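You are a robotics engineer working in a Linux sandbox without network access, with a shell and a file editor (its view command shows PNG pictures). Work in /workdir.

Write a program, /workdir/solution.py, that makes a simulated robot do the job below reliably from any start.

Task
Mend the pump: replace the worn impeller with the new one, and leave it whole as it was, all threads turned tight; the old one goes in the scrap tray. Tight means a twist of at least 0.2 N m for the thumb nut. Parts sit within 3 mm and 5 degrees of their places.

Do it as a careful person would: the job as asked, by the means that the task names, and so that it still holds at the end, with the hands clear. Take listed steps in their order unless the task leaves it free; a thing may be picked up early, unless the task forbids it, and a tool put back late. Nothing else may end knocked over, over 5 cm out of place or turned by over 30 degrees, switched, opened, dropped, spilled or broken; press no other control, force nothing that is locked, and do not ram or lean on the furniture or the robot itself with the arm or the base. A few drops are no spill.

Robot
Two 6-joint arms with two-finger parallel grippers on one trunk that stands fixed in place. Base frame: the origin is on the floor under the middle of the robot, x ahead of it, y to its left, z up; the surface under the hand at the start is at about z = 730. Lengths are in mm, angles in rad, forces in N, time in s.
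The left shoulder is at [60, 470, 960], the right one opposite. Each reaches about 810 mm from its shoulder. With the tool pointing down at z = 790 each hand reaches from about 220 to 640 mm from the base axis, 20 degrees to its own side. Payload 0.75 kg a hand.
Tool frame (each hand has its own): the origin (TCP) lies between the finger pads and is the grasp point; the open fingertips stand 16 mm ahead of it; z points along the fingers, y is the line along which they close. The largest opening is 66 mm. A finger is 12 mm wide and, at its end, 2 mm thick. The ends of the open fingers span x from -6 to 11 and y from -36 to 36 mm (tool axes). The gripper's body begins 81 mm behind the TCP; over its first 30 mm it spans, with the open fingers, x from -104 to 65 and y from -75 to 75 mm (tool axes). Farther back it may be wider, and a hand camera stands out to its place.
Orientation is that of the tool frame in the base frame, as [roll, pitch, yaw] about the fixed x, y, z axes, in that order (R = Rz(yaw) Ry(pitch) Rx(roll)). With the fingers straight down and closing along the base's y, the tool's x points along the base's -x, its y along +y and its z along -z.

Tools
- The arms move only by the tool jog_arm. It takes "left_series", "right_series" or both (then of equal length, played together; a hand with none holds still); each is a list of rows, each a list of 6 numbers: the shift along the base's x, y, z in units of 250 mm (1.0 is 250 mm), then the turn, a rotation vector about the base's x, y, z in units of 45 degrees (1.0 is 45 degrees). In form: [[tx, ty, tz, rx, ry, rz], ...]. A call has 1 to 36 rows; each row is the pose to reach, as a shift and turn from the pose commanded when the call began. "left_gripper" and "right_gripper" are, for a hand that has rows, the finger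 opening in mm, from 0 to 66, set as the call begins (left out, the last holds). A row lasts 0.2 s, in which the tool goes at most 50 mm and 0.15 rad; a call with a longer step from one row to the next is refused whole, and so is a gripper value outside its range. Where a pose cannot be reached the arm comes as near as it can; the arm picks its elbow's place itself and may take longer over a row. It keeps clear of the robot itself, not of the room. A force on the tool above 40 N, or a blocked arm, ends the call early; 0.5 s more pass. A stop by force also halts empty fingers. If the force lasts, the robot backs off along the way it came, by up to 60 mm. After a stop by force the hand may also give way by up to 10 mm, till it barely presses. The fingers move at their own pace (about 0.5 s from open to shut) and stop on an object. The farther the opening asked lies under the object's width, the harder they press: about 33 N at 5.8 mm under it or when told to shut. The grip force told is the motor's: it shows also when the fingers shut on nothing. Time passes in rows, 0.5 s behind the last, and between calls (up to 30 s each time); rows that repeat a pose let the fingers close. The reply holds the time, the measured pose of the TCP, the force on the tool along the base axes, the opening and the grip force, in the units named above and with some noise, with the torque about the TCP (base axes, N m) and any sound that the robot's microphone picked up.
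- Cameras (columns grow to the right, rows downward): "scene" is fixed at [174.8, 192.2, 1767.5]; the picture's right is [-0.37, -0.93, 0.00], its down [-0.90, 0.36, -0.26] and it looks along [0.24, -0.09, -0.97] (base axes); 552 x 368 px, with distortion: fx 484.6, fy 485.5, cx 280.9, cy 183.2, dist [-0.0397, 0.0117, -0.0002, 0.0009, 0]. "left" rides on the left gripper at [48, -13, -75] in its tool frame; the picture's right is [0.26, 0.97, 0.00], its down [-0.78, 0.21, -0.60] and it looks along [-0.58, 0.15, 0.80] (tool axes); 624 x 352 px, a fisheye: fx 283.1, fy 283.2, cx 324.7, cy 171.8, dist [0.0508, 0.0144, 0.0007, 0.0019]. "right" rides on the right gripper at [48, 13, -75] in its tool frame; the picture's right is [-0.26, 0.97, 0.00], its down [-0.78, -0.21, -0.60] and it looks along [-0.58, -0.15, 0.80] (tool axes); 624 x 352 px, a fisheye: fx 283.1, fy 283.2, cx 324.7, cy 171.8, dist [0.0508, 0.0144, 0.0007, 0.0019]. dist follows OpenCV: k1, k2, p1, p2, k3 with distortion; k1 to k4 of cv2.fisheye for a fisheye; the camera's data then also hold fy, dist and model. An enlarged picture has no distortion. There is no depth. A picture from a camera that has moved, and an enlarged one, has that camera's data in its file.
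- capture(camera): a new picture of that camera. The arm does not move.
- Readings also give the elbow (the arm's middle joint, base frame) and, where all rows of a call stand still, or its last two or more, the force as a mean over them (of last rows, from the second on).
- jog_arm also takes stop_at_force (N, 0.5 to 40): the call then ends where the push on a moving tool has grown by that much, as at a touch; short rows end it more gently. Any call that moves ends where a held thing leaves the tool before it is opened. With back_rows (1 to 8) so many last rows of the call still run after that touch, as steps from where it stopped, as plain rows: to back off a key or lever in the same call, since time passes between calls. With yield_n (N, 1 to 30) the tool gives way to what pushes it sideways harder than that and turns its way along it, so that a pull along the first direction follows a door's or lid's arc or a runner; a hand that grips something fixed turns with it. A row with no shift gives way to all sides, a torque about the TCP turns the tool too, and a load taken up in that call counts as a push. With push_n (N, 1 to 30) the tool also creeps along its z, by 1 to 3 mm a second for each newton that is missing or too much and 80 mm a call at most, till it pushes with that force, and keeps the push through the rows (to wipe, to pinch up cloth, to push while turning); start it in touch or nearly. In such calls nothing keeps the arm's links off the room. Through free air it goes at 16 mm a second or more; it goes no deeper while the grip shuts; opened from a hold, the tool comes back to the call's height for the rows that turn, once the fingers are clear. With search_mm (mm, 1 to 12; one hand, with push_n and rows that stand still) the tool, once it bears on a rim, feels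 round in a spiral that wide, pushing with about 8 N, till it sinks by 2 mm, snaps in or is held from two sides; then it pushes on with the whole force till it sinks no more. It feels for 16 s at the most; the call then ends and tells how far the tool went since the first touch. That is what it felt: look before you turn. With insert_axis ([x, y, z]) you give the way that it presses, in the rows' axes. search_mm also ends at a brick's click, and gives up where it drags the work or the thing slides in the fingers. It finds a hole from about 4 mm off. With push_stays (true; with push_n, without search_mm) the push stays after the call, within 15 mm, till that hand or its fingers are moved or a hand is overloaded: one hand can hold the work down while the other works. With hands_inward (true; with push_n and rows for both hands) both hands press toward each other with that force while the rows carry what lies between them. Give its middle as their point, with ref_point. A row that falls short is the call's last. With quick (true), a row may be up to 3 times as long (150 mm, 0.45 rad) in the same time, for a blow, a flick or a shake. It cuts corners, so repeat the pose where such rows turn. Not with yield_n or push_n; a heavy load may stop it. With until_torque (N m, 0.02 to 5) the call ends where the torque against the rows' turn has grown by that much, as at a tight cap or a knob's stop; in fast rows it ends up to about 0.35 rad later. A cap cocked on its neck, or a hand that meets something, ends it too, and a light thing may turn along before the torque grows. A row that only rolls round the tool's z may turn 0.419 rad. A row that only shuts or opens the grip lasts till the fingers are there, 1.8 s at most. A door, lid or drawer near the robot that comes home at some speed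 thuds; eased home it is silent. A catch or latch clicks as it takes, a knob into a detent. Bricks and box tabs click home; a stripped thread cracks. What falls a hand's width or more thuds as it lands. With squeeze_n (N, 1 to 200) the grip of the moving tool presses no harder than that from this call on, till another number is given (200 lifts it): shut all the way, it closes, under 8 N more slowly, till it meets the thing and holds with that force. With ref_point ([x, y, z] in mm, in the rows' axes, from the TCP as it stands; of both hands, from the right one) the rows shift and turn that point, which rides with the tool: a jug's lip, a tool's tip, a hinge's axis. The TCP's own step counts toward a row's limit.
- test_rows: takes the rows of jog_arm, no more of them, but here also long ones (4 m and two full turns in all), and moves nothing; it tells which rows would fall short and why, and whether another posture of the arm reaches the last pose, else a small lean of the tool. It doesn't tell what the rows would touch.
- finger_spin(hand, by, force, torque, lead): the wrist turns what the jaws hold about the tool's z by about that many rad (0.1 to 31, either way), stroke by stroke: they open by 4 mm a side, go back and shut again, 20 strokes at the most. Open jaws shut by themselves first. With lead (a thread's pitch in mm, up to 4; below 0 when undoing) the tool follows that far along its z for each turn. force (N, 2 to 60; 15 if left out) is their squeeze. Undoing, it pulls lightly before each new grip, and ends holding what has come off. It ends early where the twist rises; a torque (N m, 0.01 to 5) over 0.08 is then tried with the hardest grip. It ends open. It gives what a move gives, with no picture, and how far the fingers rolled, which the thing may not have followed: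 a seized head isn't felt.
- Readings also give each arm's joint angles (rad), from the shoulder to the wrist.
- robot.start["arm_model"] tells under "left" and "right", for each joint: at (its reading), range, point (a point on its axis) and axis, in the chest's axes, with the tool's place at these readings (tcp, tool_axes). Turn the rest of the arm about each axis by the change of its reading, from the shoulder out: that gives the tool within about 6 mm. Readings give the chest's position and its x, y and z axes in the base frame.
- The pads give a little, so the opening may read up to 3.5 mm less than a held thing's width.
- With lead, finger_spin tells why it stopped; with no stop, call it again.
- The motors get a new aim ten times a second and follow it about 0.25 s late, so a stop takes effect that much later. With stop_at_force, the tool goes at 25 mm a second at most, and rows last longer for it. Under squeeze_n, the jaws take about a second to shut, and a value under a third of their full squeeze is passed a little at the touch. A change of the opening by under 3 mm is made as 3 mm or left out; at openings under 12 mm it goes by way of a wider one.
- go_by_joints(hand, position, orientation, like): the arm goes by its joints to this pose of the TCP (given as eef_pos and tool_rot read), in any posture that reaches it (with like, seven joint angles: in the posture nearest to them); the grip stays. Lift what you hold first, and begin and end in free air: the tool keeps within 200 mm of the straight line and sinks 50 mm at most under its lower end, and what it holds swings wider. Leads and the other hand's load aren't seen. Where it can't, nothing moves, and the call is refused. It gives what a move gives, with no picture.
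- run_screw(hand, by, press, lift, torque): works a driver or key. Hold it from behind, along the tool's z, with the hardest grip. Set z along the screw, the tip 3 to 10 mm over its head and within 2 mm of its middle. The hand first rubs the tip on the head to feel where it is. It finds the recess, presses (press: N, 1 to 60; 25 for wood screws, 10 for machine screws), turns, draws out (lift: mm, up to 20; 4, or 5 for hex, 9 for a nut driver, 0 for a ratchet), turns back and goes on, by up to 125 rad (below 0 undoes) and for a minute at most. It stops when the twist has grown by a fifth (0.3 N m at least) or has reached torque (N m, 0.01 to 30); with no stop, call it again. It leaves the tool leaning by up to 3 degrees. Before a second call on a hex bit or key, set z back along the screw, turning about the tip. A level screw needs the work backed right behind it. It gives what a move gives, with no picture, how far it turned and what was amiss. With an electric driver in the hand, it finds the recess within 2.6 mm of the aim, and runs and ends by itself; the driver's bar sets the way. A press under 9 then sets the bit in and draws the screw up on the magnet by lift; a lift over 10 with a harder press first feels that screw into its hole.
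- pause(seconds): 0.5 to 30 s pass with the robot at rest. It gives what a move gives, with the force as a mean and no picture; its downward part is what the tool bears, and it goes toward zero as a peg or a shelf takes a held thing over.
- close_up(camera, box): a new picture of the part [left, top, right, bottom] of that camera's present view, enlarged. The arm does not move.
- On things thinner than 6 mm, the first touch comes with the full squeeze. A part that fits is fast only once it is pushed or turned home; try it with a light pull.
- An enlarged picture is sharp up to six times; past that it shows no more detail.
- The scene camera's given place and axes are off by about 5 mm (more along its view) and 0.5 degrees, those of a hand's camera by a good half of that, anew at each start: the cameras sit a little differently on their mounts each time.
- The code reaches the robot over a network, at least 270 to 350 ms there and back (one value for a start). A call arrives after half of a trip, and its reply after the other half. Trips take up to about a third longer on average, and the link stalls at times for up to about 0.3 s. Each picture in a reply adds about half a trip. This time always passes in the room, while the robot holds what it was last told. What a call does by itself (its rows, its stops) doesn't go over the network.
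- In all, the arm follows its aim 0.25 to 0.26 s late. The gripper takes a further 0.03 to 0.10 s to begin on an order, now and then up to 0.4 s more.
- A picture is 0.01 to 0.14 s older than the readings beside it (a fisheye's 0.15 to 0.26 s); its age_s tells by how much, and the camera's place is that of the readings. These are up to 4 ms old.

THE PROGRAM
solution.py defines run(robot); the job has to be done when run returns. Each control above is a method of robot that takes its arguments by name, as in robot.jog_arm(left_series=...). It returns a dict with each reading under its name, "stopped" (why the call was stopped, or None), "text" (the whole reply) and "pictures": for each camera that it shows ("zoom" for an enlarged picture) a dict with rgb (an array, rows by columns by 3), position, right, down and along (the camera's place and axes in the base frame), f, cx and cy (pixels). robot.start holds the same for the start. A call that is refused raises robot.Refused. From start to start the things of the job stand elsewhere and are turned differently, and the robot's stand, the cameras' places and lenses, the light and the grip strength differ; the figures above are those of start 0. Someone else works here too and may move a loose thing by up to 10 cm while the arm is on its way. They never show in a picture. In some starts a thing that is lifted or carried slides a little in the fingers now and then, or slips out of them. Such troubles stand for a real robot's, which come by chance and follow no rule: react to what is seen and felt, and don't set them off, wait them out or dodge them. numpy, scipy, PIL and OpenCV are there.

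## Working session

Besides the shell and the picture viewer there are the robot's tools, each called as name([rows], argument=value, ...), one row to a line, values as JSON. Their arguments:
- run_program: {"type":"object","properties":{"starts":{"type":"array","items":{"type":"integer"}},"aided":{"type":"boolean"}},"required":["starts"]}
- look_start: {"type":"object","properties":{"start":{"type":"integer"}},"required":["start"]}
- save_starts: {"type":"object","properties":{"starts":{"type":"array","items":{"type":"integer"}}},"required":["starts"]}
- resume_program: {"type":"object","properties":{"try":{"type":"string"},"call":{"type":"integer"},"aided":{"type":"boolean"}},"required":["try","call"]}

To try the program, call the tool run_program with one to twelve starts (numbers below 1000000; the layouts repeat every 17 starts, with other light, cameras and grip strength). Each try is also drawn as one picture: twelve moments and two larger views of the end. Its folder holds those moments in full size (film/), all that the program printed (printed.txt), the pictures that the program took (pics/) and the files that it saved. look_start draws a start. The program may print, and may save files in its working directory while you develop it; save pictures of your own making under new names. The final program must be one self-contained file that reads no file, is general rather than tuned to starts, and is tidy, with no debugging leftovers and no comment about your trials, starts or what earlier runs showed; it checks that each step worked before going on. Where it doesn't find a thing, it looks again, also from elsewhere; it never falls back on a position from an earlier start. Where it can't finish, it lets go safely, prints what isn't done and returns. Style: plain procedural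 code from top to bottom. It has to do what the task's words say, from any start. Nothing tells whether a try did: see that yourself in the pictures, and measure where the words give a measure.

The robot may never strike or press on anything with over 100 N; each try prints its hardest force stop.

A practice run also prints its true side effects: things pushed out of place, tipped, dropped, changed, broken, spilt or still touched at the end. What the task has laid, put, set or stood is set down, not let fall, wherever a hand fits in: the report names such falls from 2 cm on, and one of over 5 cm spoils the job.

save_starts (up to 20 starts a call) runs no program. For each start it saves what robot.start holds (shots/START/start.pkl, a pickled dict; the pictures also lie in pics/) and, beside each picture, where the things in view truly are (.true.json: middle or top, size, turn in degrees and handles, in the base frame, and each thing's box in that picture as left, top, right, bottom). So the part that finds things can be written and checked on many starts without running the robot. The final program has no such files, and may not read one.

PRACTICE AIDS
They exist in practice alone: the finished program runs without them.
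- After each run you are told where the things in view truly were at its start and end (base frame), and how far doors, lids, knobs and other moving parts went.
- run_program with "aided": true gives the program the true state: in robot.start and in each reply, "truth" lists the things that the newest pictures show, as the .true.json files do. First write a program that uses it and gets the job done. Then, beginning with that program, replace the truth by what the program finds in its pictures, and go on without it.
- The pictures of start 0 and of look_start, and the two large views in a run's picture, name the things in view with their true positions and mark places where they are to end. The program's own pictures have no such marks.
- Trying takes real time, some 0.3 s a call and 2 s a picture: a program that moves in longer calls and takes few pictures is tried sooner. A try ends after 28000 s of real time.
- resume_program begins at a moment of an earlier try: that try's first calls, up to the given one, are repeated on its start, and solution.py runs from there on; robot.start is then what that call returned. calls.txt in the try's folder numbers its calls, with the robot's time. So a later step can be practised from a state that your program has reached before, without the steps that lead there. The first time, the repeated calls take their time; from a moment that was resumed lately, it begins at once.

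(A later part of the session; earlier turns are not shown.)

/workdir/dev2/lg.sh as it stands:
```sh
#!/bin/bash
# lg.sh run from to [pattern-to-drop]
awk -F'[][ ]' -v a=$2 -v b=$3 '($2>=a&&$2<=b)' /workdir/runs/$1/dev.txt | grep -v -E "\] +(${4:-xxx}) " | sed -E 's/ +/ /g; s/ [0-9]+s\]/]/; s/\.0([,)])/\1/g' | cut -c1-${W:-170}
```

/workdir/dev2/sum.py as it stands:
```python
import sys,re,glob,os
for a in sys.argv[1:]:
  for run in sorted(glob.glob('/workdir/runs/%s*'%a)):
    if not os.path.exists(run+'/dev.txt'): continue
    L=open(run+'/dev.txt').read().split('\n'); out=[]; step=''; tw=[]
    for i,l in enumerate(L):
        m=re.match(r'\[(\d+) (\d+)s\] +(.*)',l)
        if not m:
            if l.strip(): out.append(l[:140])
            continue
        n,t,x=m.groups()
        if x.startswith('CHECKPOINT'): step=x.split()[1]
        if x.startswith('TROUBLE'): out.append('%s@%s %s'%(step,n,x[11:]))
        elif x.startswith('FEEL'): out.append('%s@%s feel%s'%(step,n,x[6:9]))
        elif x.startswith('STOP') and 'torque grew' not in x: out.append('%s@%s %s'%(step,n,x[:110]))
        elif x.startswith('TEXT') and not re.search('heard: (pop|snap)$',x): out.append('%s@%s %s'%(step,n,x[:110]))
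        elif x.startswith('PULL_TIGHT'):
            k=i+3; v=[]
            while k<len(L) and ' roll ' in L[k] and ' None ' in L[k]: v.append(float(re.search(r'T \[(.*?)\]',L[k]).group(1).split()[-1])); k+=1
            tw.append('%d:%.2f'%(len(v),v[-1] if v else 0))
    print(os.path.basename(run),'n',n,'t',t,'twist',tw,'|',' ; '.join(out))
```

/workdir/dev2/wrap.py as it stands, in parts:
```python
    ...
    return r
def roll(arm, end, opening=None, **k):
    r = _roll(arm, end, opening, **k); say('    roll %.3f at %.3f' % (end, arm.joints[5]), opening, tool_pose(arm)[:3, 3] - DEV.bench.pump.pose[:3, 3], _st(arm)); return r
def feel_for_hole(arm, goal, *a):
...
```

run_program(starts=[100,105,109,107,104,112,113,114,115,116,117,121], aided=true)

```text
start 100: the program ran to its end; ended at 846 s after 411 calls; force stops 0; side effects: none; picture: runs/038_start100/film.png
truly, at the start (base frame, mm): new impeller middle [477.0, -29.0, 753.0], turned -11.0 degrees; pump cover middle [429.0, 130.0, 852.0], turned -90.0 degrees; inlet strainer middle [429.0, 130.0, 863.0], turned -90.0 degrees; thumb nut middle [429.0, 196.0, 858.0], turned -90.0 degrees; thumb nut middle [429.0, 64.0, 858.0], turned -90.0 degrees; scrap tray top [339.0, -140.0, 746.0], turned -90.0 degrees; coolant pump middle [436.0, 130.0, 802.0], turned -90.0 degrees; pump board middle [409.0, 130.0, 742.0], turned -90.0 degrees; scrap tray middle [339.0, -140.0, 754.0], turned -90.0 degrees; leaflet middle [722.0, 130.0, 863.0], turned -79.0 degrees
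truly, at the end (base frame, mm): pump cover middle [429.0, 130.0, 852.0], turned -90.0 degrees; inlet strainer middle [429.0, 130.0, 863.0], turned -89.0 degrees; thumb nut middle [430.0, 310.0, 750.0], turned 97.0 degrees; thumb nut middle [429.0, 64.0, 864.0], turned 26.0 degrees; worn impeller middle [340.0, -138.0, 757.0], turned -108.0 degrees; scrap tray top [339.0, -140.0, 746.0], turned -90.0 degrees; coolant pump middle [436.0, 130.0, 802.0], turned -90.0 degrees; pump board middle [409.0, 130.0, 742.0], turned -90.0 degrees; scrap tray middle [339.0, -140.0, 754.0], turned -90.0 degrees; leaflet middle [722.0, 130.0, 863.0], turned -79.0 degrees
py", line 1470, in fasten
    tighten(bench.left, bench, nut)
    ~~~~~~~^^^^^^^^^^^^^^^^^^^^^^^^
  File "solution.py", line 1622, in g
    try: return f(*a, **k)
                ~^^^^^^^^^
  File "solution.py", line 1375, in tighten
    roll(arm, -SHORT_STROKE, NUT_LIGHT, 0.18)
    ~~~~^^^^^^^^^^^^^^^^^^^^^^^^^^^^^^^^^^^^^
TypeError: roll() takes from 2 to 3 positional arguments but 4 were given

start 105: the program ran to its end; ended at 1133 s after 523 calls; force stops 0; side effects: none; picture: runs/038_start105/film.png
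truly, at the start (base frame, mm): new impeller middle [624.0, -146.0, 752.0], turned -8.0 degrees; pump cover middle [479.0, 130.0, 852.0], turned -90.0 degrees; inlet strainer middle [479.0, 130.0, 863.0], turned -90.0 degrees; thumb nut middle [479.0, 196.0, 858.0], turned -90.0 degrees; thumb nut middle [479.0, 64.0, 858.0], turned -90.0 degrees; scrap tray top [480.0, -37.0, 746.0], turned 93.0 degrees; coolant pump middle [486.0, 130.0, 802.0], turned -90.0 degrees; scrap tray middle [480.0, -37.0, 754.0], turned 93.0 degrees; pump board middle [459.0, 130.0, 742.0], turned -90.0 degrees; leaflet middle [741.0, 136.0, 863.0], turned -87.0 degrees
truly, at the end (base frame, mm): pump cover middle [479.0, 130.0, 852.0], turned -90.0 degrees; inlet strainer middle [480.0, 130.0, 863.0], turned -90.0 degrees; thumb nut middle [478.0, 309.0, 750.0], turned 85.0 degrees; thumb nut middle [480.0, 63.0, 864.0], turned 31.0 degrees; worn impeller middle [483.0, -41.0, 757.0], turned -88.0 degrees; scrap tray top [482.0, -39.0, 746.0], turned 93.0 degrees; coolant pump middle [487.0, 129.0, 802.0], turned -90.0 degrees; pump board middle [459.0, 130.0, 742.0], turned -90.0 degrees; scrap tray middle [482.0, -39.0, 754.0], turned 93.0 degrees; leaflet middle [741.0, 136.0, 863.0], turned -87.0 degrees
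Trouble: the worn impeller slipped out of the fingers.
Trouble: the cover did not go on.
Trouble: the cover did not go on.
Trouble: the cover is not where it was.
py", line 1470, in fasten
    tighten(bench.left, bench, nut)
    ~~~~~~~^^^^^^^^^^^^^^^^^^^^^^^^
  File "solution.py", line 1622, in g
    try: return f(*a, **k)
                ~^^^^^^^^^
  File "solution.py", line 1375, in tighten
    roll(arm, -SHORT_STROKE, NUT_LIGHT, 0.18)
    ~~~~^^^^^^^^^^^^^^^^^^^^^^^^^^^^^^^^^^^^^
TypeError: roll() takes from 2 to 3 positional arguments but 4 were given

start 109: the program ran to its end; ended at 952 s after 440 calls; force stops 0; side effects: none; picture: runs/038_start109/film.png
truly, at the start (base frame, mm): new impeller middle [442.0, -59.0, 753.0], turned -92.0 degrees; pump cover middle [479.0, 80.0, 852.0], turned -90.0 degrees; inlet strainer middle [479.0, 80.0, 863.0], turned -90.0 degrees; thumb nut middle [479.0, 146.0, 858.0], turned -90.0 degrees; thumb nut middle [479.0, 14.0, 858.0], turned -90.0 degrees; scrap tray top [389.0, -190.0, 746.0], turned -90.0 degrees; coolant pump middle [486.0, 80.0, 802.0], turned -90.0 degrees; pump board middle [459.0, 80.0, 742.0], turned -90.0 degrees; scrap tray middle [389.0, -190.0, 754.0], turned -90.0 degrees
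truly, at the end (base frame, mm): pump cover middle [479.0, 80.0, 852.0], turned -90.0 degrees; inlet strainer middle [479.0, 79.0, 863.0], turned -89.0 degrees; thumb nut middle [480.0, 260.0, 750.0], turned 94.0 degrees; thumb nut middle [479.0, 14.0, 864.0], turned 116.0 degrees; worn impeller middle [390.0, -190.0, 757.0], turned -121.0 degrees; scrap tray top [389.0, -190.0, 746.0], turned -90.0 degrees; coolant pump middle [486.0, 80.0, 802.0], turned -90.0 degrees; pump board middle [459.0, 80.0, 742.0], turned -90.0 degrees; scrap tray middle [389.0, -190.0, 754.0], turned -90.0 degrees; leaflet middle [776.0, 81.0, 863.0], turned -93.0 degrees
py", line 1470, in fasten
    tighten(bench.left, bench, nut)
    ~~~~~~~^^^^^^^^^^^^^^^^^^^^^^^^
  File "solution.py", line 1622, in g
    try: return f(*a, **k)
                ~^^^^^^^^^
  File "solution.py", line 1375, in tighten
    roll(arm, -SHORT_STROKE, NUT_LIGHT, 0.18)
    ~~~~^^^^^^^^^^^^^^^^^^^^^^^^^^^^^^^^^^^^^
TypeError: roll() takes from 2 to 3 positional arguments but 4 were given

start 107: the program ran to its end; ended at 843 s after 400 calls; force stops 0; side effects: none; picture: runs/038_start107/film.png
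truly, at the start (base frame, mm): new impeller middle [538.0, -184.0, 753.0], turned 43.0 degrees; pump cover middle [429.0, 130.0, 852.0], turned -90.0 degrees; inlet strainer middle [429.0, 130.0, 863.0], turned -90.0 degrees; thumb nut middle [429.0, 196.0, 858.0], turned -90.0 degrees; thumb nut middle [429.0, 64.0, 858.0], turned -90.0 degrees; scrap tray top [339.0, -140.0, 746.0], turned -90.0 degrees; scrap tray middle [339.0, -140.0, 754.0], turned -90.0 degrees; coolant pump middle [436.0, 130.0, 802.0], turned -90.0 degrees; pump board middle [409.0, 130.0, 742.0], turned -90.0 degrees
truly, at the end (base frame, mm): pump cover middle [430.0, 129.0, 852.0], turned -90.0 degrees; inlet strainer middle [430.0, 129.0, 863.0], turned -90.0 degrees; thumb nut middle [429.0, 309.0, 750.0], turned 95.0 degrees; thumb nut middle [430.0, 64.0, 864.0], turned 27.0 degrees; worn impeller middle [340.0, -139.0, 757.0], turned -102.0 degrees; scrap tray top [339.0, -139.0, 746.0], turned -90.0 degrees; coolant pump middle [437.0, 130.0, 802.0], turned -90.0 degrees; pump board middle [409.0, 130.0, 742.0], turned -90.0 degrees; scrap tray middle [339.0, -139.0, 754.0], turned -90.0 degrees; leaflet middle [713.0, 110.0, 863.0], turned -86.0 degrees
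py", line 1470, in fasten
    tighten(bench.left, bench, nut)
    ~~~~~~~^^^^^^^^^^^^^^^^^^^^^^^^
  File "solution.py", line 1622, in g
    try: return f(*a, **k)
                ~^^^^^^^^^
  File "solution.py", line 1375, in tighten
    roll(arm, -SHORT_STROKE, NUT_LIGHT, 0.18)
    ~~~~^^^^^^^^^^^^^^^^^^^^^^^^^^^^^^^^^^^^^
TypeError: roll() takes from 2 to 3 positional arguments but 4 were given

start 104: the program ran to its end; ended at 1460 s after 632 calls; force stops 0; side effects: none; picture: runs/038_start104/film.png
truly, at the start (base frame, mm): new impeller middle [617.0, -195.0, 753.0], turned 136.0 degrees; pump cover middle [529.0, 130.0, 852.0], turned -90.0 degrees; inlet strainer middle [529.0, 130.0, 863.0], turned -90.0 degrees; thumb nut middle [529.0, 196.0, 858.0], turned -90.0 degrees; thumb nut middle [529.0, 64.0, 858.0], turned -90.0 degrees; scrap tray top [439.0, -140.0, 746.0], turned -90.0 degrees; scrap tray middle [439.0, -140.0, 754.0], turned -90.0 degrees; coolant pump middle [536.0, 130.0, 802.0], turned -90.0 degrees; pump board middle [509.0, 130.0, 742.0], turned -90.0 degrees
truly, at the end (base frame, mm): pump cover middle [531.0, 129.0, 852.0], turned -90.0 degrees; inlet strainer middle [531.0, 129.0, 863.0], turned -90.0 degrees; thumb nut middle [529.0, 311.0, 750.0], turned 81.0 degrees; thumb nut middle [530.0, 63.0, 864.0], turned 66.0 degrees; worn impeller middle [440.0, -139.0, 757.0], turned -118.0 degrees; scrap tray top [439.0, -140.0, 746.0], turned -90.0 degrees; coolant pump middle [537.0, 129.0, 802.0], turned -90.0 degrees; pump board middle [509.0, 130.0, 742.0], turned -90.0 degrees; scrap tray middle [439.0, -140.0, 754.0], turned -90.0 degrees; leaflet middle [838.0, 109.0, 863.0], turned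 -99.0 degrees
Trouble: the cover did not go on.
Trouble: the cover did not go on.
Trouble: something is in the way of the cover.
Trouble: the cover did not go on.
Trouble: something is in the way of the cover.
Trouble: the cover did not go on.
py", line 1470, in fasten
    tighten(bench.left, bench, nut)
    ~~~~~~~^^^^^^^^^^^^^^^^^^^^^^^^
  File "solution.py", line 1622, in g
    try: return f(*a, **k)
                ~^^^^^^^^^
  File "solution.py", line 1375, in tighten
    roll(arm, -SHORT_STROKE, NUT_LIGHT, 0.18)
    ~~~~^^^^^^^^^^^^^^^^^^^^^^^^^^^^^^^^^^^^^
TypeError: roll() takes from 2 to 3 positional arguments but 4 were given

start 112: the program ran to its end; ended at 900 s after 413 calls; force stops 0; side effects: none; picture: runs/038_start112/film.png
truly, at the start (base frame, mm): new impeller middle [553.0, -243.0, 753.0], turned 10.0 degrees; pump cover middle [479.0, 80.0, 852.0], turned -90.0 degrees; inlet strainer middle [479.0, 80.0, 863.0], turned -90.0 degrees; thumb nut middle [479.0, 146.0, 858.0], turned -90.0 degrees; thumb nut middle [479.0, 14.0, 858.0], turned -90.0 degrees; scrap tray top [389.0, -190.0, 746.0], turned -90.0 degrees; coolant pump middle [486.0, 80.0, 802.0], turned -90.0 degrees; scrap tray middle [389.0, -190.0, 754.0], turned -90.0 degrees; pump board middle [459.0, 80.0, 742.0], turned -90.0 degrees
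truly, at the end (base frame, mm): pump cover middle [479.0, 80.0, 852.0], turned -90.0 degrees; inlet strainer middle [480.0, 79.0, 863.0], turned -90.0 degrees; thumb nut middle [479.0, 14.0, 864.0], turned 99.0 degrees; worn impeller middle [391.0, -190.0, 757.0], turned -165.0 degrees; scrap tray top [389.0, -190.0, 746.0], turned -90.0 degrees; coolant pump middle [486.0, 80.0, 802.0], turned -90.0 degrees; pump board middle [459.0, 80.0, 742.0], turned -90.0 degrees; scrap tray middle [389.0, -190.0, 754.0], turned -90.0 degrees; leaflet middle [762.0, -1.0, 863.0], turned -83.0 degrees
py", line 1470, in fasten
    tighten(bench.left, bench, nut)
    ~~~~~~~^^^^^^^^^^^^^^^^^^^^^^^^
  File "solution.py", line 1622, in g
    try: return f(*a, **k)
                ~^^^^^^^^^
  File "solution.py", line 1375, in tighten
    roll(arm, -SHORT_STROKE, NUT_LIGHT, 0.18)
    ~~~~^^^^^^^^^^^^^^^^^^^^^^^^^^^^^^^^^^^^^
TypeError: roll() takes from 2 to 3 positional arguments but 4 were given

start 113: the program ran to its end; ended at 863 s after 419 calls; force stops 0; side effects: none; picture: runs/038_start113/film.png
truly, at the start (base frame, mm): new impeller middle [476.0, -158.0, 753.0], turned -29.0 degrees; pump cover middle [429.0, 130.0, 852.0], turned -90.0 degrees; inlet strainer middle [429.0, 130.0, 863.0], turned -90.0 degrees; thumb nut middle [429.0, 196.0, 858.0], turned -90.0 degrees; thumb nut middle [429.0, 64.0, 858.0], turned -90.0 degrees; scrap tray top [339.0, -140.0, 746.0], turned -90.0 degrees; scrap tray middle [339.0, -140.0, 754.0], turned -90.0 degrees; coolant pump middle [436.0, 130.0, 802.0], turned -90.0 degrees; pump board middle [409.0, 130.0, 742.0], turned -90.0 degrees
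truly, at the end (base frame, mm): pump cover middle [430.0, 129.0, 852.0], turned -90.0 degrees; inlet strainer middle [430.0, 129.0, 863.0], turned -90.0 degrees; thumb nut middle [428.0, 309.0, 750.0], turned 94.0 degrees; thumb nut middle [429.0, 64.0, 864.0], turned 25.0 degrees; worn impeller middle [340.0, -139.0, 757.0], turned -102.0 degrees; scrap tray top [339.0, -140.0, 746.0], turned -90.0 degrees; coolant pump middle [436.0, 130.0, 802.0], turned -90.0 degrees; pump board middle [409.0, 130.0, 742.0], turned -90.0 degrees; scrap tray middle [339.0, -140.0, 754.0], turned -90.0 degrees; leaflet middle [711.0, 133.0, 863.0], turned -90.0 degrees
py", line 1470, in fasten
    tighten(bench.left, bench, nut)
    ~~~~~~~^^^^^^^^^^^^^^^^^^^^^^^^
  File "solution.py", line 1622, in g
    try: return f(*a, **k)
                ~^^^^^^^^^
  File "solution.py", line 1375, in tighten
    roll(arm, -SHORT_STROKE, NUT_LIGHT, 0.18)
    ~~~~^^^^^^^^^^^^^^^^^^^^^^^^^^^^^^^^^^^^^
TypeError: roll() takes from 2 to 3 positional arguments but 4 were given

start 114: the program ran to its end; ended at 873 s after 406 calls; force stops 0; side effects: none; picture: runs/038_start114/film.png
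truly, at the start (base frame, mm): new impeller middle [415.0, 36.0, 753.0], turned 177.0 degrees; pump cover middle [429.0, 180.0, 852.0], turned -90.0 degrees; inlet strainer middle [429.0, 180.0, 863.0], turned -90.0 degrees; thumb nut middle [429.0, 246.0, 858.0], turned -90.0 degrees; thumb nut middle [429.0, 114.0, 858.0], turned -90.0 degrees; scrap tray top [430.0, -117.0, 746.0], turned 40.0 degrees; scrap tray middle [430.0, -117.0, 754.0], turned 40.0 degrees; coolant pump middle [436.0, 180.0, 802.0], turned -90.0 degrees; pump board middle [409.0, 180.0, 742.0], turned -90.0 degrees
truly, at the end (base frame, mm): pump cover middle [431.0, 179.0, 852.0], turned -90.0 degrees; inlet strainer middle [431.0, 179.0, 863.0], turned -90.0 degrees; thumb nut middle [429.0, 359.0, 750.0], turned 76.0 degrees; thumb nut middle [430.0, 114.0, 864.0], turned 63.0 degrees; worn impeller middle [431.0, -117.0, 757.0], turned -122.0 degrees; scrap tray top [430.0, -117.0, 746.0], turned 40.0 degrees; coolant pump middle [437.0, 180.0, 802.0], turned -90.0 degrees; pump board middle [409.0, 180.0, 742.0], turned -90.0 degrees; scrap tray middle [430.0, -117.0, 754.0], turned 40.0 degrees; leaflet middle [720.0, 100.0, 863.0], turned -85.0 degrees
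py", line 1470, in fasten
    tighten(bench.left, bench, nut)
    ~~~~~~~^^^^^^^^^^^^^^^^^^^^^^^^
  File "solution.py", line 1622, in g
    try: return f(*a, **k)
                ~^^^^^^^^^
  File "solution.py", line 1375, in tighten
    roll(arm, -SHORT_STROKE, NUT_LIGHT, 0.18)
    ~~~~^^^^^^^^^^^^^^^^^^^^^^^^^^^^^^^^^^^^^
TypeError: roll() takes from 2 to 3 positional arguments but 4 were given

start 115: the program ran to its end; ended at 869 s after 427 calls; force stops 0; side effects: none; picture: runs/038_start115/film.png
truly, at the start (base frame, mm): new impeller middle [485.0, -155.0, 753.0], turned -34.0 degrees; pump cover middle [429.0, 130.0, 852.0], turned -90.0 degrees; inlet strainer middle [429.0, 130.0, 863.0], turned -90.0 degrees; thumb nut middle [429.0, 196.0, 858.0], turned -90.0 degrees; thumb nut middle [429.0, 64.0, 858.0], turned -90.0 degrees; scrap tray top [339.0, -140.0, 746.0], turned -90.0 degrees; coolant pump middle [436.0, 130.0, 802.0], turned -90.0 degrees; pump board middle [409.0, 130.0, 742.0], turned -90.0 degrees; scrap tray middle [339.0, -140.0, 754.0], turned -90.0 degrees; leaflet middle [721.0, 159.0, 863.0], turned -90.0 degrees
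truly, at the end (base frame, mm): pump cover middle [431.0, 128.0, 852.0], turned -90.0 degrees; inlet strainer middle [431.0, 128.0, 863.0], turned -90.0 degrees; thumb nut middle [431.0, 309.0, 750.0], turned 96.0 degrees; thumb nut middle [430.0, 63.0, 864.0], turned 64.0 degrees; worn impeller middle [340.0, -139.0, 757.0], turned 174.0 degrees; scrap tray top [339.0, -140.0, 746.0], turned -90.0 degrees; coolant pump middle [437.0, 129.0, 802.0], turned -90.0 degrees; pump board middle [409.0, 130.0, 742.0], turned -90.0 degrees; scrap tray middle [339.0, -140.0, 754.0], turned -90.0 degrees; leaflet middle [721.0, 159.0, 863.0], turned -90.0 degrees
Trouble: the worn impeller is not where it was.
py", line 1470, in fasten
    tighten(bench.left, bench, nut)
    ~~~~~~~^^^^^^^^^^^^^^^^^^^^^^^^
  File "solution.py", line 1622, in g
    try: return f(*a, **k)
                ~^^^^^^^^^
  File "solution.py", line 1375, in tighten
    roll(arm, -SHORT_STROKE, NUT_LIGHT, 0.18)
    ~~~~^^^^^^^^^^^^^^^^^^^^^^^^^^^^^^^^^^^^^
TypeError: roll() takes from 2 to 3 positional arguments but 4 were given

start 116: the program ran to its end; ended at 957 s after 465 calls; force stops 0; side effects: none; picture: runs/038_start116/film.png
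truly, at the start (base frame, mm): new impeller middle [371.0, -63.0, 753.0], turned -10.0 degrees; pump cover middle [379.0, 80.0, 852.0], turned -90.0 degrees; inlet strainer middle [379.0, 80.0, 863.0], turned -90.0 degrees; thumb nut middle [379.0, 146.0, 858.0], turned -90.0 degrees; thumb nut middle [379.0, 14.0, 858.0], turned -90.0 degrees; scrap tray top [384.0, -207.0, 746.0], turned -71.0 degrees; coolant pump middle [386.0, 80.0, 802.0], turned -90.0 degrees; scrap tray middle [384.0, -207.0, 754.0], turned -71.0 degrees; pump board middle [359.0, 80.0, 742.0], turned -90.0 degrees; leaflet middle [682.0, 72.0, 863.0], turned -96.0 degrees
truly, at the end (base frame, mm): pump cover middle [380.0, 79.0, 852.0], turned -90.0 degrees; inlet strainer middle [380.0, 78.0, 863.0], turned -90.0 degrees; thumb nut middle [380.0, 259.0, 750.0], turned 105.0 degrees; thumb nut middle [379.0, 13.0, 864.0], turned 21.0 degrees; worn impeller middle [383.0, -206.0, 757.0], turned -102.0 degrees; scrap tray top [384.0, -207.0, 746.0], turned -71.0 degrees; coolant pump middle [386.0, 79.0, 802.0], turned -90.0 degrees; pump board middle [359.0, 80.0, 742.0], turned -90.0 degrees; scrap tray middle [384.0, -207.0, 754.0], turned -71.0 degrees; leaflet middle [682.0, 72.0, 863.0], turned -96.0 degrees
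Trouble: the new impeller is not where it was.
py", line 1470, in fasten
    tighten(bench.left, bench, nut)
    ~~~~~~~^^^^^^^^^^^^^^^^^^^^^^^^
  File "solution.py", line 1622, in g
    try: return f(*a, **k)
                ~^^^^^^^^^
  File "solution.py", line 1375, in tighten
    roll(arm, -SHORT_STROKE, NUT_LIGHT, 0.18)
    ~~~~^^^^^^^^^^^^^^^^^^^^^^^^^^^^^^^^^^^^^
TypeError: roll() takes from 2 to 3 positional arguments but 4 were given

start 117: the program ran to its end; ended at 849 s after 408 calls; force stops 0; side effects: none; picture: runs/038_start117/film.png
truly, at the start (base frame, mm): new impeller middle [477.0, -29.0, 753.0], turned -11.0 degrees; pump cover middle [429.0, 130.0, 852.0], turned -90.0 degrees; inlet strainer middle [429.0, 130.0, 863.0], turned -90.0 degrees; thumb nut middle [429.0, 196.0, 858.0], turned -90.0 degrees; thumb nut middle [429.0, 64.0, 858.0], turned -90.0 degrees; scrap tray top [339.0, -140.0, 746.0], turned -90.0 degrees; coolant pump middle [436.0, 130.0, 802.0], turned -90.0 degrees; scrap tray middle [339.0, -140.0, 754.0], turned -90.0 degrees; pump board middle [409.0, 130.0, 742.0], turned -90.0 degrees; leaflet middle [722.0, 130.0, 863.0], turned -79.0 degrees
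truly, at the end (base frame, mm): pump cover middle [430.0, 128.0, 852.0], turned -90.0 degrees; inlet strainer middle [430.0, 128.0, 863.0], turned -90.0 degrees; thumb nut middle [429.0, 310.0, 750.0], turned 99.0 degrees; thumb nut middle [429.0, 63.0, 864.0], turned 69.0 degrees; worn impeller middle [341.0, -139.0, 757.0], turned -105.0 degrees; scrap tray top [339.0, -140.0, 746.0], turned -90.0 degrees; coolant pump middle [437.0, 129.0, 802.0], turned -90.0 degrees; pump board middle [409.0, 130.0, 742.0], turned -90.0 degrees; scrap tray middle [339.0, -140.0, 754.0], turned -90.0 degrees; leaflet middle [722.0, 130.0, 863.0], turned -79.0 degrees
py", line 1470, in fasten
    tighten(bench.left, bench, nut)
    ~~~~~~~^^^^^^^^^^^^^^^^^^^^^^^^
  File "solution.py", line 1622, in g
    try: return f(*a, **k)
                ~^^^^^^^^^
  File "solution.py", line 1375, in tighten
    roll(arm, -SHORT_STROKE, NUT_LIGHT, 0.18)
    ~~~~^^^^^^^^^^^^^^^^^^^^^^^^^^^^^^^^^^^^^
TypeError: roll() takes from 2 to 3 positional arguments but 4 were given

start 121: the program ran to its end; ended at 1043 s after 488 calls; force stops 0; side effects: none; picture: runs/038_start121/film.png
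truly, at the start (base frame, mm): new impeller middle [617.0, -195.0, 753.0], turned 136.0 degrees; pump cover middle [529.0, 130.0, 852.0], turned -90.0 degrees; inlet strainer middle [529.0, 130.0, 863.0], turned -90.0 degrees; thumb nut middle [529.0, 196.0, 858.0], turned -90.0 degrees; thumb nut middle [529.0, 64.0, 858.0], turned -90.0 degrees; scrap tray top [439.0, -140.0, 746.0], turned -90.0 degrees; scrap tray middle [439.0, -140.0, 754.0], turned -90.0 degrees; coolant pump middle [536.0, 130.0, 802.0], turned -90.0 degrees; pump board middle [509.0, 130.0, 742.0], turned -90.0 degrees
truly, at the end (base frame, mm): pump cover middle [530.0, 129.0, 852.0], turned -89.0 degrees; inlet strainer middle [530.0, 129.0, 863.0], turned -90.0 degrees; thumb nut middle [530.0, 311.0, 750.0], turned 84.0 degrees; thumb nut middle [530.0, 64.0, 864.0], turned 68.0 degrees; worn impeller middle [440.0, -138.0, 757.0], turned -117.0 degrees; scrap tray top [439.0, -140.0, 746.0], turned -90.0 degrees; coolant pump middle [536.0, 130.0, 802.0], turned -90.0 degrees; pump board middle [509.0, 130.0, 742.0], turned -90.0 degrees; scrap tray middle [439.0, -140.0, 754.0], turned -90.0 degrees; leaflet middle [838.0, 108.0, 863.0], turned -99.0 degrees
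Trouble: the fingers missed the right thumb nut.
Trouble: the right thumb nut is not where it was.
py", line 1470, in fasten
    tighten(bench.left, bench, nut)
    ~~~~~~~^^^^^^^^^^^^^^^^^^^^^^^^
  File "solution.py", line 1622, in g
    try: return f(*a, **k)
                ~^^^^^^^^^
  File "solution.py", line 1375, in tighten
    roll(arm, -SHORT_STROKE, NUT_LIGHT, 0.18)
    ~~~~^^^^^^^^^^^^^^^^^^^^^^^^^^^^^^^^^^^^^
TypeError: roll() takes from 2 to 3 positional arguments but 4 were given
```

```bash
cd /workdir && sed -i 's/^def roll(arm, end, opening=None, \*\*k):/def roll(arm, end, opening=None, *a, **k):/; s/r = _roll(arm, end, opening, \*\*k)/r = _roll(arm, end, opening, *a, **k)/' dev2/wrap.py && python3 dev2/sum.py 038 | cut -c1-420; grep -n -E "CHECKPOINT 09|TROUBLE" runs/038_start104/dev.txt | cut -c1-90
```

```text
038_start100 n 411 t 846 twist [] |   File "solution.py", line 1655, in run ;     try: main(Proxy(robot)) ;          ~~~~^^^^^^^^^^^^^^ ;   File "solution.py", line 1528, in run ;     while steps and attempt(bench, *steps[0][1:]): ;                     ~~~~~~~^^^^^^^^^^^^^^^^^^^^^^ ;   File "solution.py", line 1643, in attempt ;     return _attempt(bench, step, *a) ;   File "solution.py", line 1497, in attempt ;     
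038_start104 n 632 t 1460 twist [] | 09@353 feel1.0 ; 09@355 feel1.0 ; 09@356 feel1.5 ; 09@357 feel2.0 ; 09@359 feel1.0 ; 09@360 feel1.5 ; 09@361 feel2.0 ; 09@361 insert the cover did not go on ; 09@399 feel1.0 ; 09@400 feel1.5 ; 09@401 feel2.0 ; 09@402 feel2.5 ; 09@403 feel3.0 ; 09@405 feel1.0 ; 09@406 feel1.5 ; 09@408 feel1.0 ; 09@409 feel1.5 ; 09@410 feel2.0 ; 09@410 insert the cover did not go on ; 09@418 set_dow
038_start105 n 523 t 1133 twist [] | 06@201 STOP stopped in row 8 (left hand): the held thing left the tool; the commanded pose is now the measured one ; 06@201 TEXT stopped in row 8 (left hand): the held thing left the tool; the commanded pose is now the measured one ; 06@202 park the worn impeller slipped out of the fingers ; 09@350 feel1.0 ; 09@351 feel1.5 ; 09@352 feel2.0 ; 09@354 feel1.0 ; 09@355 feel1.5 ; 09@35
038_start107 n 400 t 843 twist [] | 10@361 feel1.0 ; 10@362 feel1.5 ; 10@363 feel2.0 ; 10@364 feel2.5 ; 11@387 feel1.0 ; 11@388 feel1.5 ;   File "solution.py", line 1655, in run ;     try: main(Proxy(robot)) ;          ~~~~^^^^^^^^^^^^^^ ;   File "solution.py", line 1528, in run ;     while steps and attempt(bench, *steps[0][1:]): ;                     ~~~~~~~^^^^^^^^^^^^^^^^^^^^^^ ;   File "solution.py", line 1643, 
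038_start109 n 440 t 952 twist [] | 07@309 feel1.0 ; 11@421 feel1.0 ; 11@422 feel1.5 ; 11@423 feel2.0 ; 11@424 feel2.5 ; 11@425 feel3.0 ;   File "solution.py", line 1655, in run ;     try: main(Proxy(robot)) ;          ~~~~^^^^^^^^^^^^^^ ;   File "solution.py", line 1528, in run ;     while steps and attempt(bench, *steps[0][1:]): ;                     ~~~~~~~^^^^^^^^^^^^^^^^^^^^^^ ;   File "solution.py", line 1643, 
038_start112 n 413 t 900 twist [] | 09@342 feel1.0 ; 09@343 feel1.5 ; 09@344 feel2.0 ; 09@345 feel2.5 ; 10@373 feel1.0 ; 11@400 feel1.0 ; 11@401 feel1.5 ;   File "solution.py", line 1655, in run ;     try: main(Proxy(robot)) ;          ~~~~^^^^^^^^^^^^^^ ;   File "solution.py", line 1528, in run ;     while steps and attempt(bench, *steps[0][1:]): ;                     ~~~~~~~^^^^^^^^^^^^^^^^^^^^^^ ;   File "solution
038_start113 n 419 t 863 twist [] | 10@377 feel1.0 ; 10@378 feel1.5 ; 10@379 feel2.0 ; 10@380 feel2.5 ; 11@406 feel1.0 ; 11@407 feel1.5 ;   File "solution.py", line 1655, in run ;     try: main(Proxy(robot)) ;          ~~~~^^^^^^^^^^^^^^ ;   File "solution.py", line 1528, in run ;     while steps and attempt(bench, *steps[0][1:]): ;                     ~~~~~~~^^^^^^^^^^^^^^^^^^^^^^ ;   File "solution.py", line 1643, 
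038_start114 n 406 t 873 twist [] | 11@393 feel1.0 ; 11@394 feel1.5 ;   File "solution.py", line 1655, in run ;     try: main(Proxy(robot)) ;          ~~~~^^^^^^^^^^^^^^ ;   File "solution.py", line 1528, in run ;     while steps and attempt(bench, *steps[0][1:]): ;                     ~~~~~~~^^^^^^^^^^^^^^^^^^^^^^ ;   File "solution.py", line 1643, in attempt ;     return _attempt(bench, step, *a) ;   File "solution
038_start115 n 427 t 869 twist [] | 06@221 pick the worn impeller is not where it was ; 08@327 feel1.0 ;   File "solution.py", line 1655, in run ;     try: main(Proxy(robot)) ;          ~~~~^^^^^^^^^^^^^^ ;   File "solution.py", line 1528, in run ;     while steps and attempt(bench, *steps[0][1:]): ;                     ~~~~~~~^^^^^^^^^^^^^^^^^^^^^^ ;   File "solution.py", line 1643, in attempt ;     return _attempt(
038_start116 n 465 t 957 twist [] | 07@282 pick the new impeller is not where it was ;   File "solution.py", line 1655, in run ;     try: main(Proxy(robot)) ;          ~~~~^^^^^^^^^^^^^^ ;   File "solution.py", line 1528, in run ;     while steps and attempt(bench, *steps[0][1:]): ;                     ~~~~~~~^^^^^^^^^^^^^^^^^^^^^^ ;   File "solution.py", line 1643, in attempt ;     return _attempt(bench, step, *a) ;
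038_start117 n 408 t 849 twist [] | 10@369 feel1.0 ; 10@370 feel1.5 ; 11@395 feel1.0 ; 11@396 feel1.5 ;   File "solution.py", line 1655, in run ;     try: main(Proxy(robot)) ;          ~~~~^^^^^^^^^^^^^^ ;   File "solution.py", line 1528, in run ;     while steps and attempt(bench, *steps[0][1:]): ;                     ~~~~~~~^^^^^^^^^^^^^^^^^^^^^^ ;   File "solution.py", line 1643, in attempt ;     return _attempt(b
038_start121 n 488 t 1042 twist [] | 08@357 feel1.0 ; 08@358 feel1.5 ; 09@390 feel1.0 ; 09@391 feel1.5 ; 09@392 feel2.0 ; 10@421 feel1.0 ; 11@440 pick the fingers missed the right thumb nut ; 11@445 pick the right thumb nut is not where it was ; 11@471 feel1.0 ; 11@472 feel1.5 ; 11@473 feel2.0 ;   File "solution.py", line 1655, in run ;     try: main(Proxy(robot)) ;          ~~~~^^^^^^^^^^^^^^ ;   File "solution.py",
414:[332 740s] CHECKPOINT 09 call 332
447:[361 820s] TROUBLE in insert the cover did not go on
503:[410 950s] TROUBLE in insert the cover did not go on
518:[418 967s] TROUBLE in set_down something is in the way of the cover
572:[467 1091s] TROUBLE in insert the cover did not go on
587:[475 1108s] TROUBLE in set_down something is in the way of the cover
644:[524 1242s] TROUBLE in insert the cover did not go on
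```

```bash
cd /workdir && W=200 dev2/lg.sh 038_start104 334 420 "xxx" | sed -E 's/ T \[[^]]*\]//' | cut -c1-175 | grep -v -E "^\[(36[5-9]|37[0-9]|38[0-9])\] move"
```

```text
[334] fit 82 pump share 0.79 n 265 (540.6 127.4 742.1 | h 0.2 tilt 0.0 0) moved [-0.29 -0.06 0.05 -0. 0.01 0.2 ] [(536, 130, 802, -90, 0)]
[334] PICK left cover
[335] move left (596.1 433.2 931.9 | h -36.2 tilt 5.1 -3.7) off [-0.29 -0.44 -1.91 -0.03 0.36 0.12] F [0.4 0. 0.1] w 65.8 0
[336] move left (596.1 433.2 810.2 | h -36.2 tilt 5.1 -3.7) off [ 0.27 0.49 1.48 -0.1 -0.07 -0.03] F [-0.6 0.2 1.3] w 65.8 0
[337] fit 83 cover share 0.90 n 145 (597.0 431.9 740.3 | h -0.1 tilt 0.0 -0) moved [-0.04 -0.56 -0.35 0. 0.01 0.08] [(585, 436, 754, -90, 0)]
[338] move left (596.0 432.6 783.8 | h -36.1 tilt 5.1 -3.7) off [-0.59 -0.42 -0.37 -0.08 0.21 -0.07] F [-2.2 -0.6 -0.1] w 56.8 0
[339] move left (596.0 432.6 767.8 | h -36.1 tilt 5.1 -3.7) off [-0.46 0.13 0.64 0.06 0.15 -0.17] F [-5.4 -0.2 -0.8] w 56.8 0
[339] settle 0 off [-0.46 0.13 0.64 0.06 0.15 -0.17] trim [-0.25 1.23 0.8 -0.01 -2.63 1.04]
[340] fingers 0 F [-5.1 0.8 -0.5] w 43.0 33
[341] move left (595.6 432.8 783.9 | h -36.3 tilt 4.9 -3.8) off [ 0.06 0.82 -1.24 0.22 -0.08 -0.15] F [ 0.5 0.6 -3.4] w 43.0 33
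[341] INSERT left
[342] move left (595.7 433.6 924.0 | h -36.5 tilt 4.9 -3.6) off [ 0.14 1.39 -1.05 0.16 -0.24 -0.15] F [ 1.4 -0.1 -2.2] w 43.0 32
[343] move left (539.3 128.4 924.0 | h -36.0 tilt 4.9 -3.7) off [ 0.15 0.41 4.45 0.07 -0.2 0.21] F [-6.1 3.6 -4.1] w 43.0 32
[344] move left (539.3 128.4 904.7 | h -36.0 tilt 4.9 -3.7) off [-0.24 0.08 2.03 -0.23 0.01 -0.17] F [-0.9 1.3 -1.7] w 43.0 33
[345] fit 84 pump share 0.64 n 9 (540.4 127.6 742.1 | h 0.2 tilt -0.0 0) moved [-0.18 0.15 -0.01 -0. -0. 0.04] [(536, 130, 802, -90, 0)]
[345] CHECK_GRASP left
[346] fit 85 cover share 0.79 n 102 (540.6 127.5 878.4 | h -0.0 tilt -0.1 0.2) moved [ 0.07 -0.11 0.24 -0.07 -0.13 0.03] [(530, 130, 890, -90, 0)]
[346] fit 86 cover share 0.78 n 101 (540.6 127.5 878.3 | h -0.0 tilt -0.2 0.2) moved [ 0.08 -0.1 0.19 -0.08 -0.25 0.01] [(530, 130, 890, -90, 0)]
[347] move left (539.3 128.5 893.5 | h -36.1 tilt 4.7 -3.7) off [ 0.73 -0.22 -0.97 0.02 0.01 -0.13] F [ 4.6 -2.4 -0.5] w 43.0 33
[351] settle 4 off [ 0.46 -0.41 -0.22 0.14 -0.02 0.07] trim [-0.33 2.25 2.79 1.28 -4.02 2.01]
[352] move left (539.3 128.5 885.5 | h -36.1 tilt 4.7 -3.7) off [ 1.45 -0.75 4.73 -0.54 -0.46 -0.12] F [ 0.9 -1.7 3.2] w 43.0 32
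[353] FEEL (1,) off [ 0.1 0.19 2.09 -0.18 -0.08 -0.09] F [-6.2 3.2 -3.2] w 42.8 32
[354] move left (539.4 128.7 876.5 | h -36.1 tilt 4.7 -3.7) off [ 0.98 0.8 7.6 -0.26 -0.41 -0.08] F [1.5 1.6 9.4] w 42.8 32
[355] FEEL (1,) off [ 1.27 1.02 7.09 -0.25 -0.19 0.34] F [-2. 2.2 3. ] w 42.8 32
[356] FEEL (1.5,) off [ 1.96 1.26 6.41 -0.31 -0.5 0.42] F [-2.3 1.6 4.2] w 42.8 32
[357] FEEL (2,) off [ 1.67 1.79 5.12 -0.16 -0.25 0.44] F [0.6 1.4 1.3] w 42.6 32
[358] move left (539.4 128.7 866.0 | h -36.1 tilt 4.7 -3.7) off [ 2.8 1.84 13.76 -0.56 -0.87 -0.21] F [-0.3 1.7 10.5] w 42.6 31
[359] FEEL (1,) off [ 3.32 1.75 13.79 -0.46 -0.83 0.11] F [ 1.4 2.5 11.1] w 42.6 31
[360] FEEL (1.5,) off [ 4.09 1.8 13.76 -0.66 -1.06 0.3 ] F [-2.6 3.8 8.4] w 42.6 31
[361] FEEL (2,) off [ 4.1 1.61 13.59 -0.53 -1.06 0.1 ] F [-3. 4.6 5.8] w 42.3 31
[361] TROUBLE in insert the cover did not go on
[361] RECOVER
[362] move left (543.5 130.3 899.6 | h -36.1 tilt 5.8 -4.2) off [-0.01 0.47 -4.47 0.24 0.34 -0.02] F [ 1.8 -0.6 -3.4] w 42.3 30
[363] move left (543.5 130.8 924.0 | h -36.1 tilt 5.5 -4) off [ 0.35 -0.39 -2.94 -0.06 0.05 0.09] F [ 6.7 -4.3 -1.3] w 42.3 31
[363] INSTALL cover
[363] PARK left cover
[364] move left (610.5 373.7 924.0 | h -36.1 tilt 4.7 -3.7) off [ 0.58 -1.21 -0.05 -0.06 0.14 0.05] F [ 5.7 0.3 -0.8] w 42.3 31
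[365] SET_DOWN left
[365] CHECK_GRASP left
[366] fit 87 cover share 0.29 n 41 (611.6 372.2 773.1 | h -0.0 tilt 0.2 0) moved [ 0.73 -0.51 1.11 0. 0.01 -0.07] [(600, 376, 787, -84, 10)]
[366] fit 88 cover share 0.75 n 103 (612.7 370.5 774.3 | h -1.8 tilt -7.2 7.6) moved [ 1.78 -2.2 2.28 -7.45 -7.54 -1.85] [(600, 376, 787, -84, 10)]
[372] fingers 57 F [ 3.3 -0.4 0.1] w 57.5 0
[375] fit 89 cover share 0.64 n 103 (613.0 371.9 741.4 | h -0.2 tilt 0.0 -0) moved [-0.3 0.34 -0.63 0.01 0.03 -0.48] [(602, 375, 754, -82, 0)]
[378] fit 90 pump share 0.80 n 267 (541.0 126.9 742.0 | h 0.2 tilt 0.0 0) moved [ 0.48 -0.55 -0.13 -0. 0.02 -0.01] [(537, 130, 802, -90, 0)]
[378] PICK left cover
[381] fit 91 cover share 0.76 n 123 (613.2 371.6 740.6 | h -0.8 tilt 0.0 0) moved [ 0.16 -0.25 -0.73 -0. 0.02 -0.55] [(602, 375, 754, -82, 0)]
[385] settle 2 off [-0.06 -0.24 -0.07 0.05 -0.13 0. ] trim [-0.33 -1.01 0.36 0.24 -2.17 1.12]
[386] fingers 0 F [-1. -1.3 0.1] w 42.1 32
[387] INSERT left
[390] move left (540.1 127.4 903.6 | h -35.8 tilt 5.5 -3.8) off [ 0.14 -0.94 2.28 -0.24 -0.02 -0.01] F [-2.2 0.7 -3. ] w 42.1 33
[391] fit 92 pump share 0.31 n 5 (540.5 127.0 741.9 | h 0.5 tilt -0.0 0) moved [-0.5 0.1 -0.01 -0. -0. 0.29] [(537, 130, 802, -90, 0)]
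[391] CHECK_GRASP left
[392] fit 93 cover share 0.66 n 84 (541.3 125.4 878.2 | h 0.2 tilt -0.1 0.5) moved [ 0.12 -0.14 0.17 -0.19 -0.09 0.06] [(530, 128, 890, -81, 0)]
[392] fit 94 cover share 0.66 n 84 (541.6 125.3 877.9 | h 0.3 tilt -0.5 0.5) moved [ 0.41 -0.19 -0.14 -0.18 -0.48 0.2 ] [(530, 128, 890, -81, 0)]
[393] move left (540.0 127.5 892.4 | h -35.9 tilt 5.4 -3.6) off [ 0.51 -0.32 2.49 -0.24 -0.09 0.05] F [-6.1 4. -4.1] w 42.1 33
[397] settle 4 off [ 0.52 -0.45 1.32 -0.2 -0.24 -0.03] trim [ 0. 1.49 2.12 -0.51 -3.7 1.15]
[398] move left (540.0 127.5 884.4 | h -35.9 tilt 5.4 -3.6) off [ 1.89 -0.87 5.33 -0.32 -0.65 0.01] F [ 2.1 -1.5 3. ] w 42.1 33
[399] FEEL (1,) off [ 0.88 -1.15 5.5 -0.38 -0.53 -0.18] F [ 3.9 -2.6 -0.4] w 42.1 33
[400] FEEL (1.5,) off [ 0.9 -1.64 5.34 -0.23 -0.5 -0.08] F [ 2.2 -3.2 -0.2] w 42.1 33
[401] FEEL (2,) off [ 1.9 0.95 5.15 -0.2 -0.46 0.31] F [-3.2 3. -1.9] w 42.1 33
[402] FEEL (2.5,) off [ 2.22 2.97 3.48 -0.01 -0.24 0.44] F [ 2. 0.2 -0.9] w 42.1 33
[403] FEEL (3,) off [ 2.41 1.41 2.4 -0.06 -0.55 0.31] F [-0.5 1.3 -3.5] w 42.1 33
[404] move left (542.5 128.9 875.4 | h -35.6 tilt 5.4 -3.6) off [ 1.99 -1.83 7.68 -0.57 -0.84 -0.01] F [ 7.2 -3.3 4.3] w 42.1 33
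[405] FEEL (1,) off [ 2.54 0.41 6.68 -0.18 -0.64 0.46] F [ 0.5 -0.7 -0.3] w 42.1 33
[406] FEEL (1.5,) off [ 2.71 -0.33 5.16 -0.26 -0.76 0.14] F [ 5.9 -3.7 3.1] w 42.1 34
[407] move left (542.5 128.9 864.9 | h -35.6 tilt 5.4 -3.6) off [ 5.19 -2.67 14.66 -1.03 -1.83 -0.03] F [ 8.9 -6.3 9.8] w 42.1 33
[408] FEEL (1,) off [ 4.47 -2.41 14.88 -1.13 -1.42 -0.16] F [-0.9 1. 3.7] w 42.1 32
[409] FEEL (1.5,) off [ 3.5 -2.64 15.13 -1.08 -1.68 -0.05] F [ 2.8 -0.8 3.2] w 42.1 33
[410] FEEL (2,) off [ 3.4 -2.44 15.02 -1.07 -1.65 -0.34] F [ 2.5 -2.3 4.3] w 42.1 33
[410] TROUBLE in insert the cover did not go on
[410] RECOVER
[411] move left (545.9 126.5 900.0 | h -36.0 tilt 7.0 -4.7) off [ 0.02 0.77 -2.74 0.22 0.08 0.04] F [ 4.8 -3.3 -1.7] w 42.1 32
[412] move left (545.9 127.2 924.0 | h -35.9 tilt 6.9 -4.5) off [ 0.34 -0.57 -3.53 -0.1 0.21 0.05] F [ 8.7 -5.9 -0.6] w 42.1 33
[412] INSTALL cover
[412] PARK left cover
[413] move left (601.3 377.7 924.0 | h -35.9 tilt 5.4 -3.6) off [-0.04 0.26 -1.01 0.29 0.24 0.19] F [ 2.7 0.9 -2.3] w 42.1 32
[414] move left (601.3 377.7 799.5 | h -35.9 tilt 5.4 -3.6) off [ 1.31 0.25 0.05 0.15 -0.14 -0.17] F [-0.6 0. -3.5] w 42.1 34
[414] SET_DOWN left
[414] CHECK_GRASP left
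[415] fit 95 cover share 0.21 n 29 (602.3 378.0 771.2 | h 0.1 tilt -0.2 -0.1) moved [-1.31 0.43 -0.91 -0.02 -0. 0.09] [(591, 382, 785, -82, 15)]
[415] fit 96 cover share 0.29 n 40 (601.7 378.2 771.3 | h 2.3 tilt 2.5 -1.2) moved [-1.94 0.71 -0.81 1.09 2.58 2.34] [(591, 382, 785, -82, 15)]
[416] move left (601.3 377.7 796.5 | h -35.9 tilt 5.4 -3.6) off [ 0.57 0.16 1.31 -0.02 -0.2 0.06] F [-3.5 0.6 -3.3] w 42.1 33
[417] move left (601.3 377.7 787.5 | h -35.9 tilt 5.4 -3.6) off [-0.75 0.03 0.71 -0.02 0.11 0.09] F [-3.6 -0.2 -1.9] w 42.1 33
[418] move left (601.3 377.7 778.5 | h -35.9 tilt 5.4 -3.6) off [ 1.74 -0.01 4.77 -0.06 -0.69 0.16] F [-1.8 0.8 -0.2] w 42.1 33
[418] TROUBLE in set_down something is in the way of the cover
[418] RECOVER
[419] move left (603.0 377.7 803.3 | h -35.8 tilt 6.1 -3.7) off [-1.25 0.65 -2.65 0.08 0.21 -0.08] F [-1.7 -0.4 -2.6] w 42.1 33
[420] move left (601.8 378.3 924.0 | h -35.9 tilt 5.9 -3.6) off [-0.07 0.89 -3.68 0.07 0.32 0.02] F [-0.3 0.6 -2.6] w 42.1 33
[420] INSTALL cover
[420] PARK left cover
```

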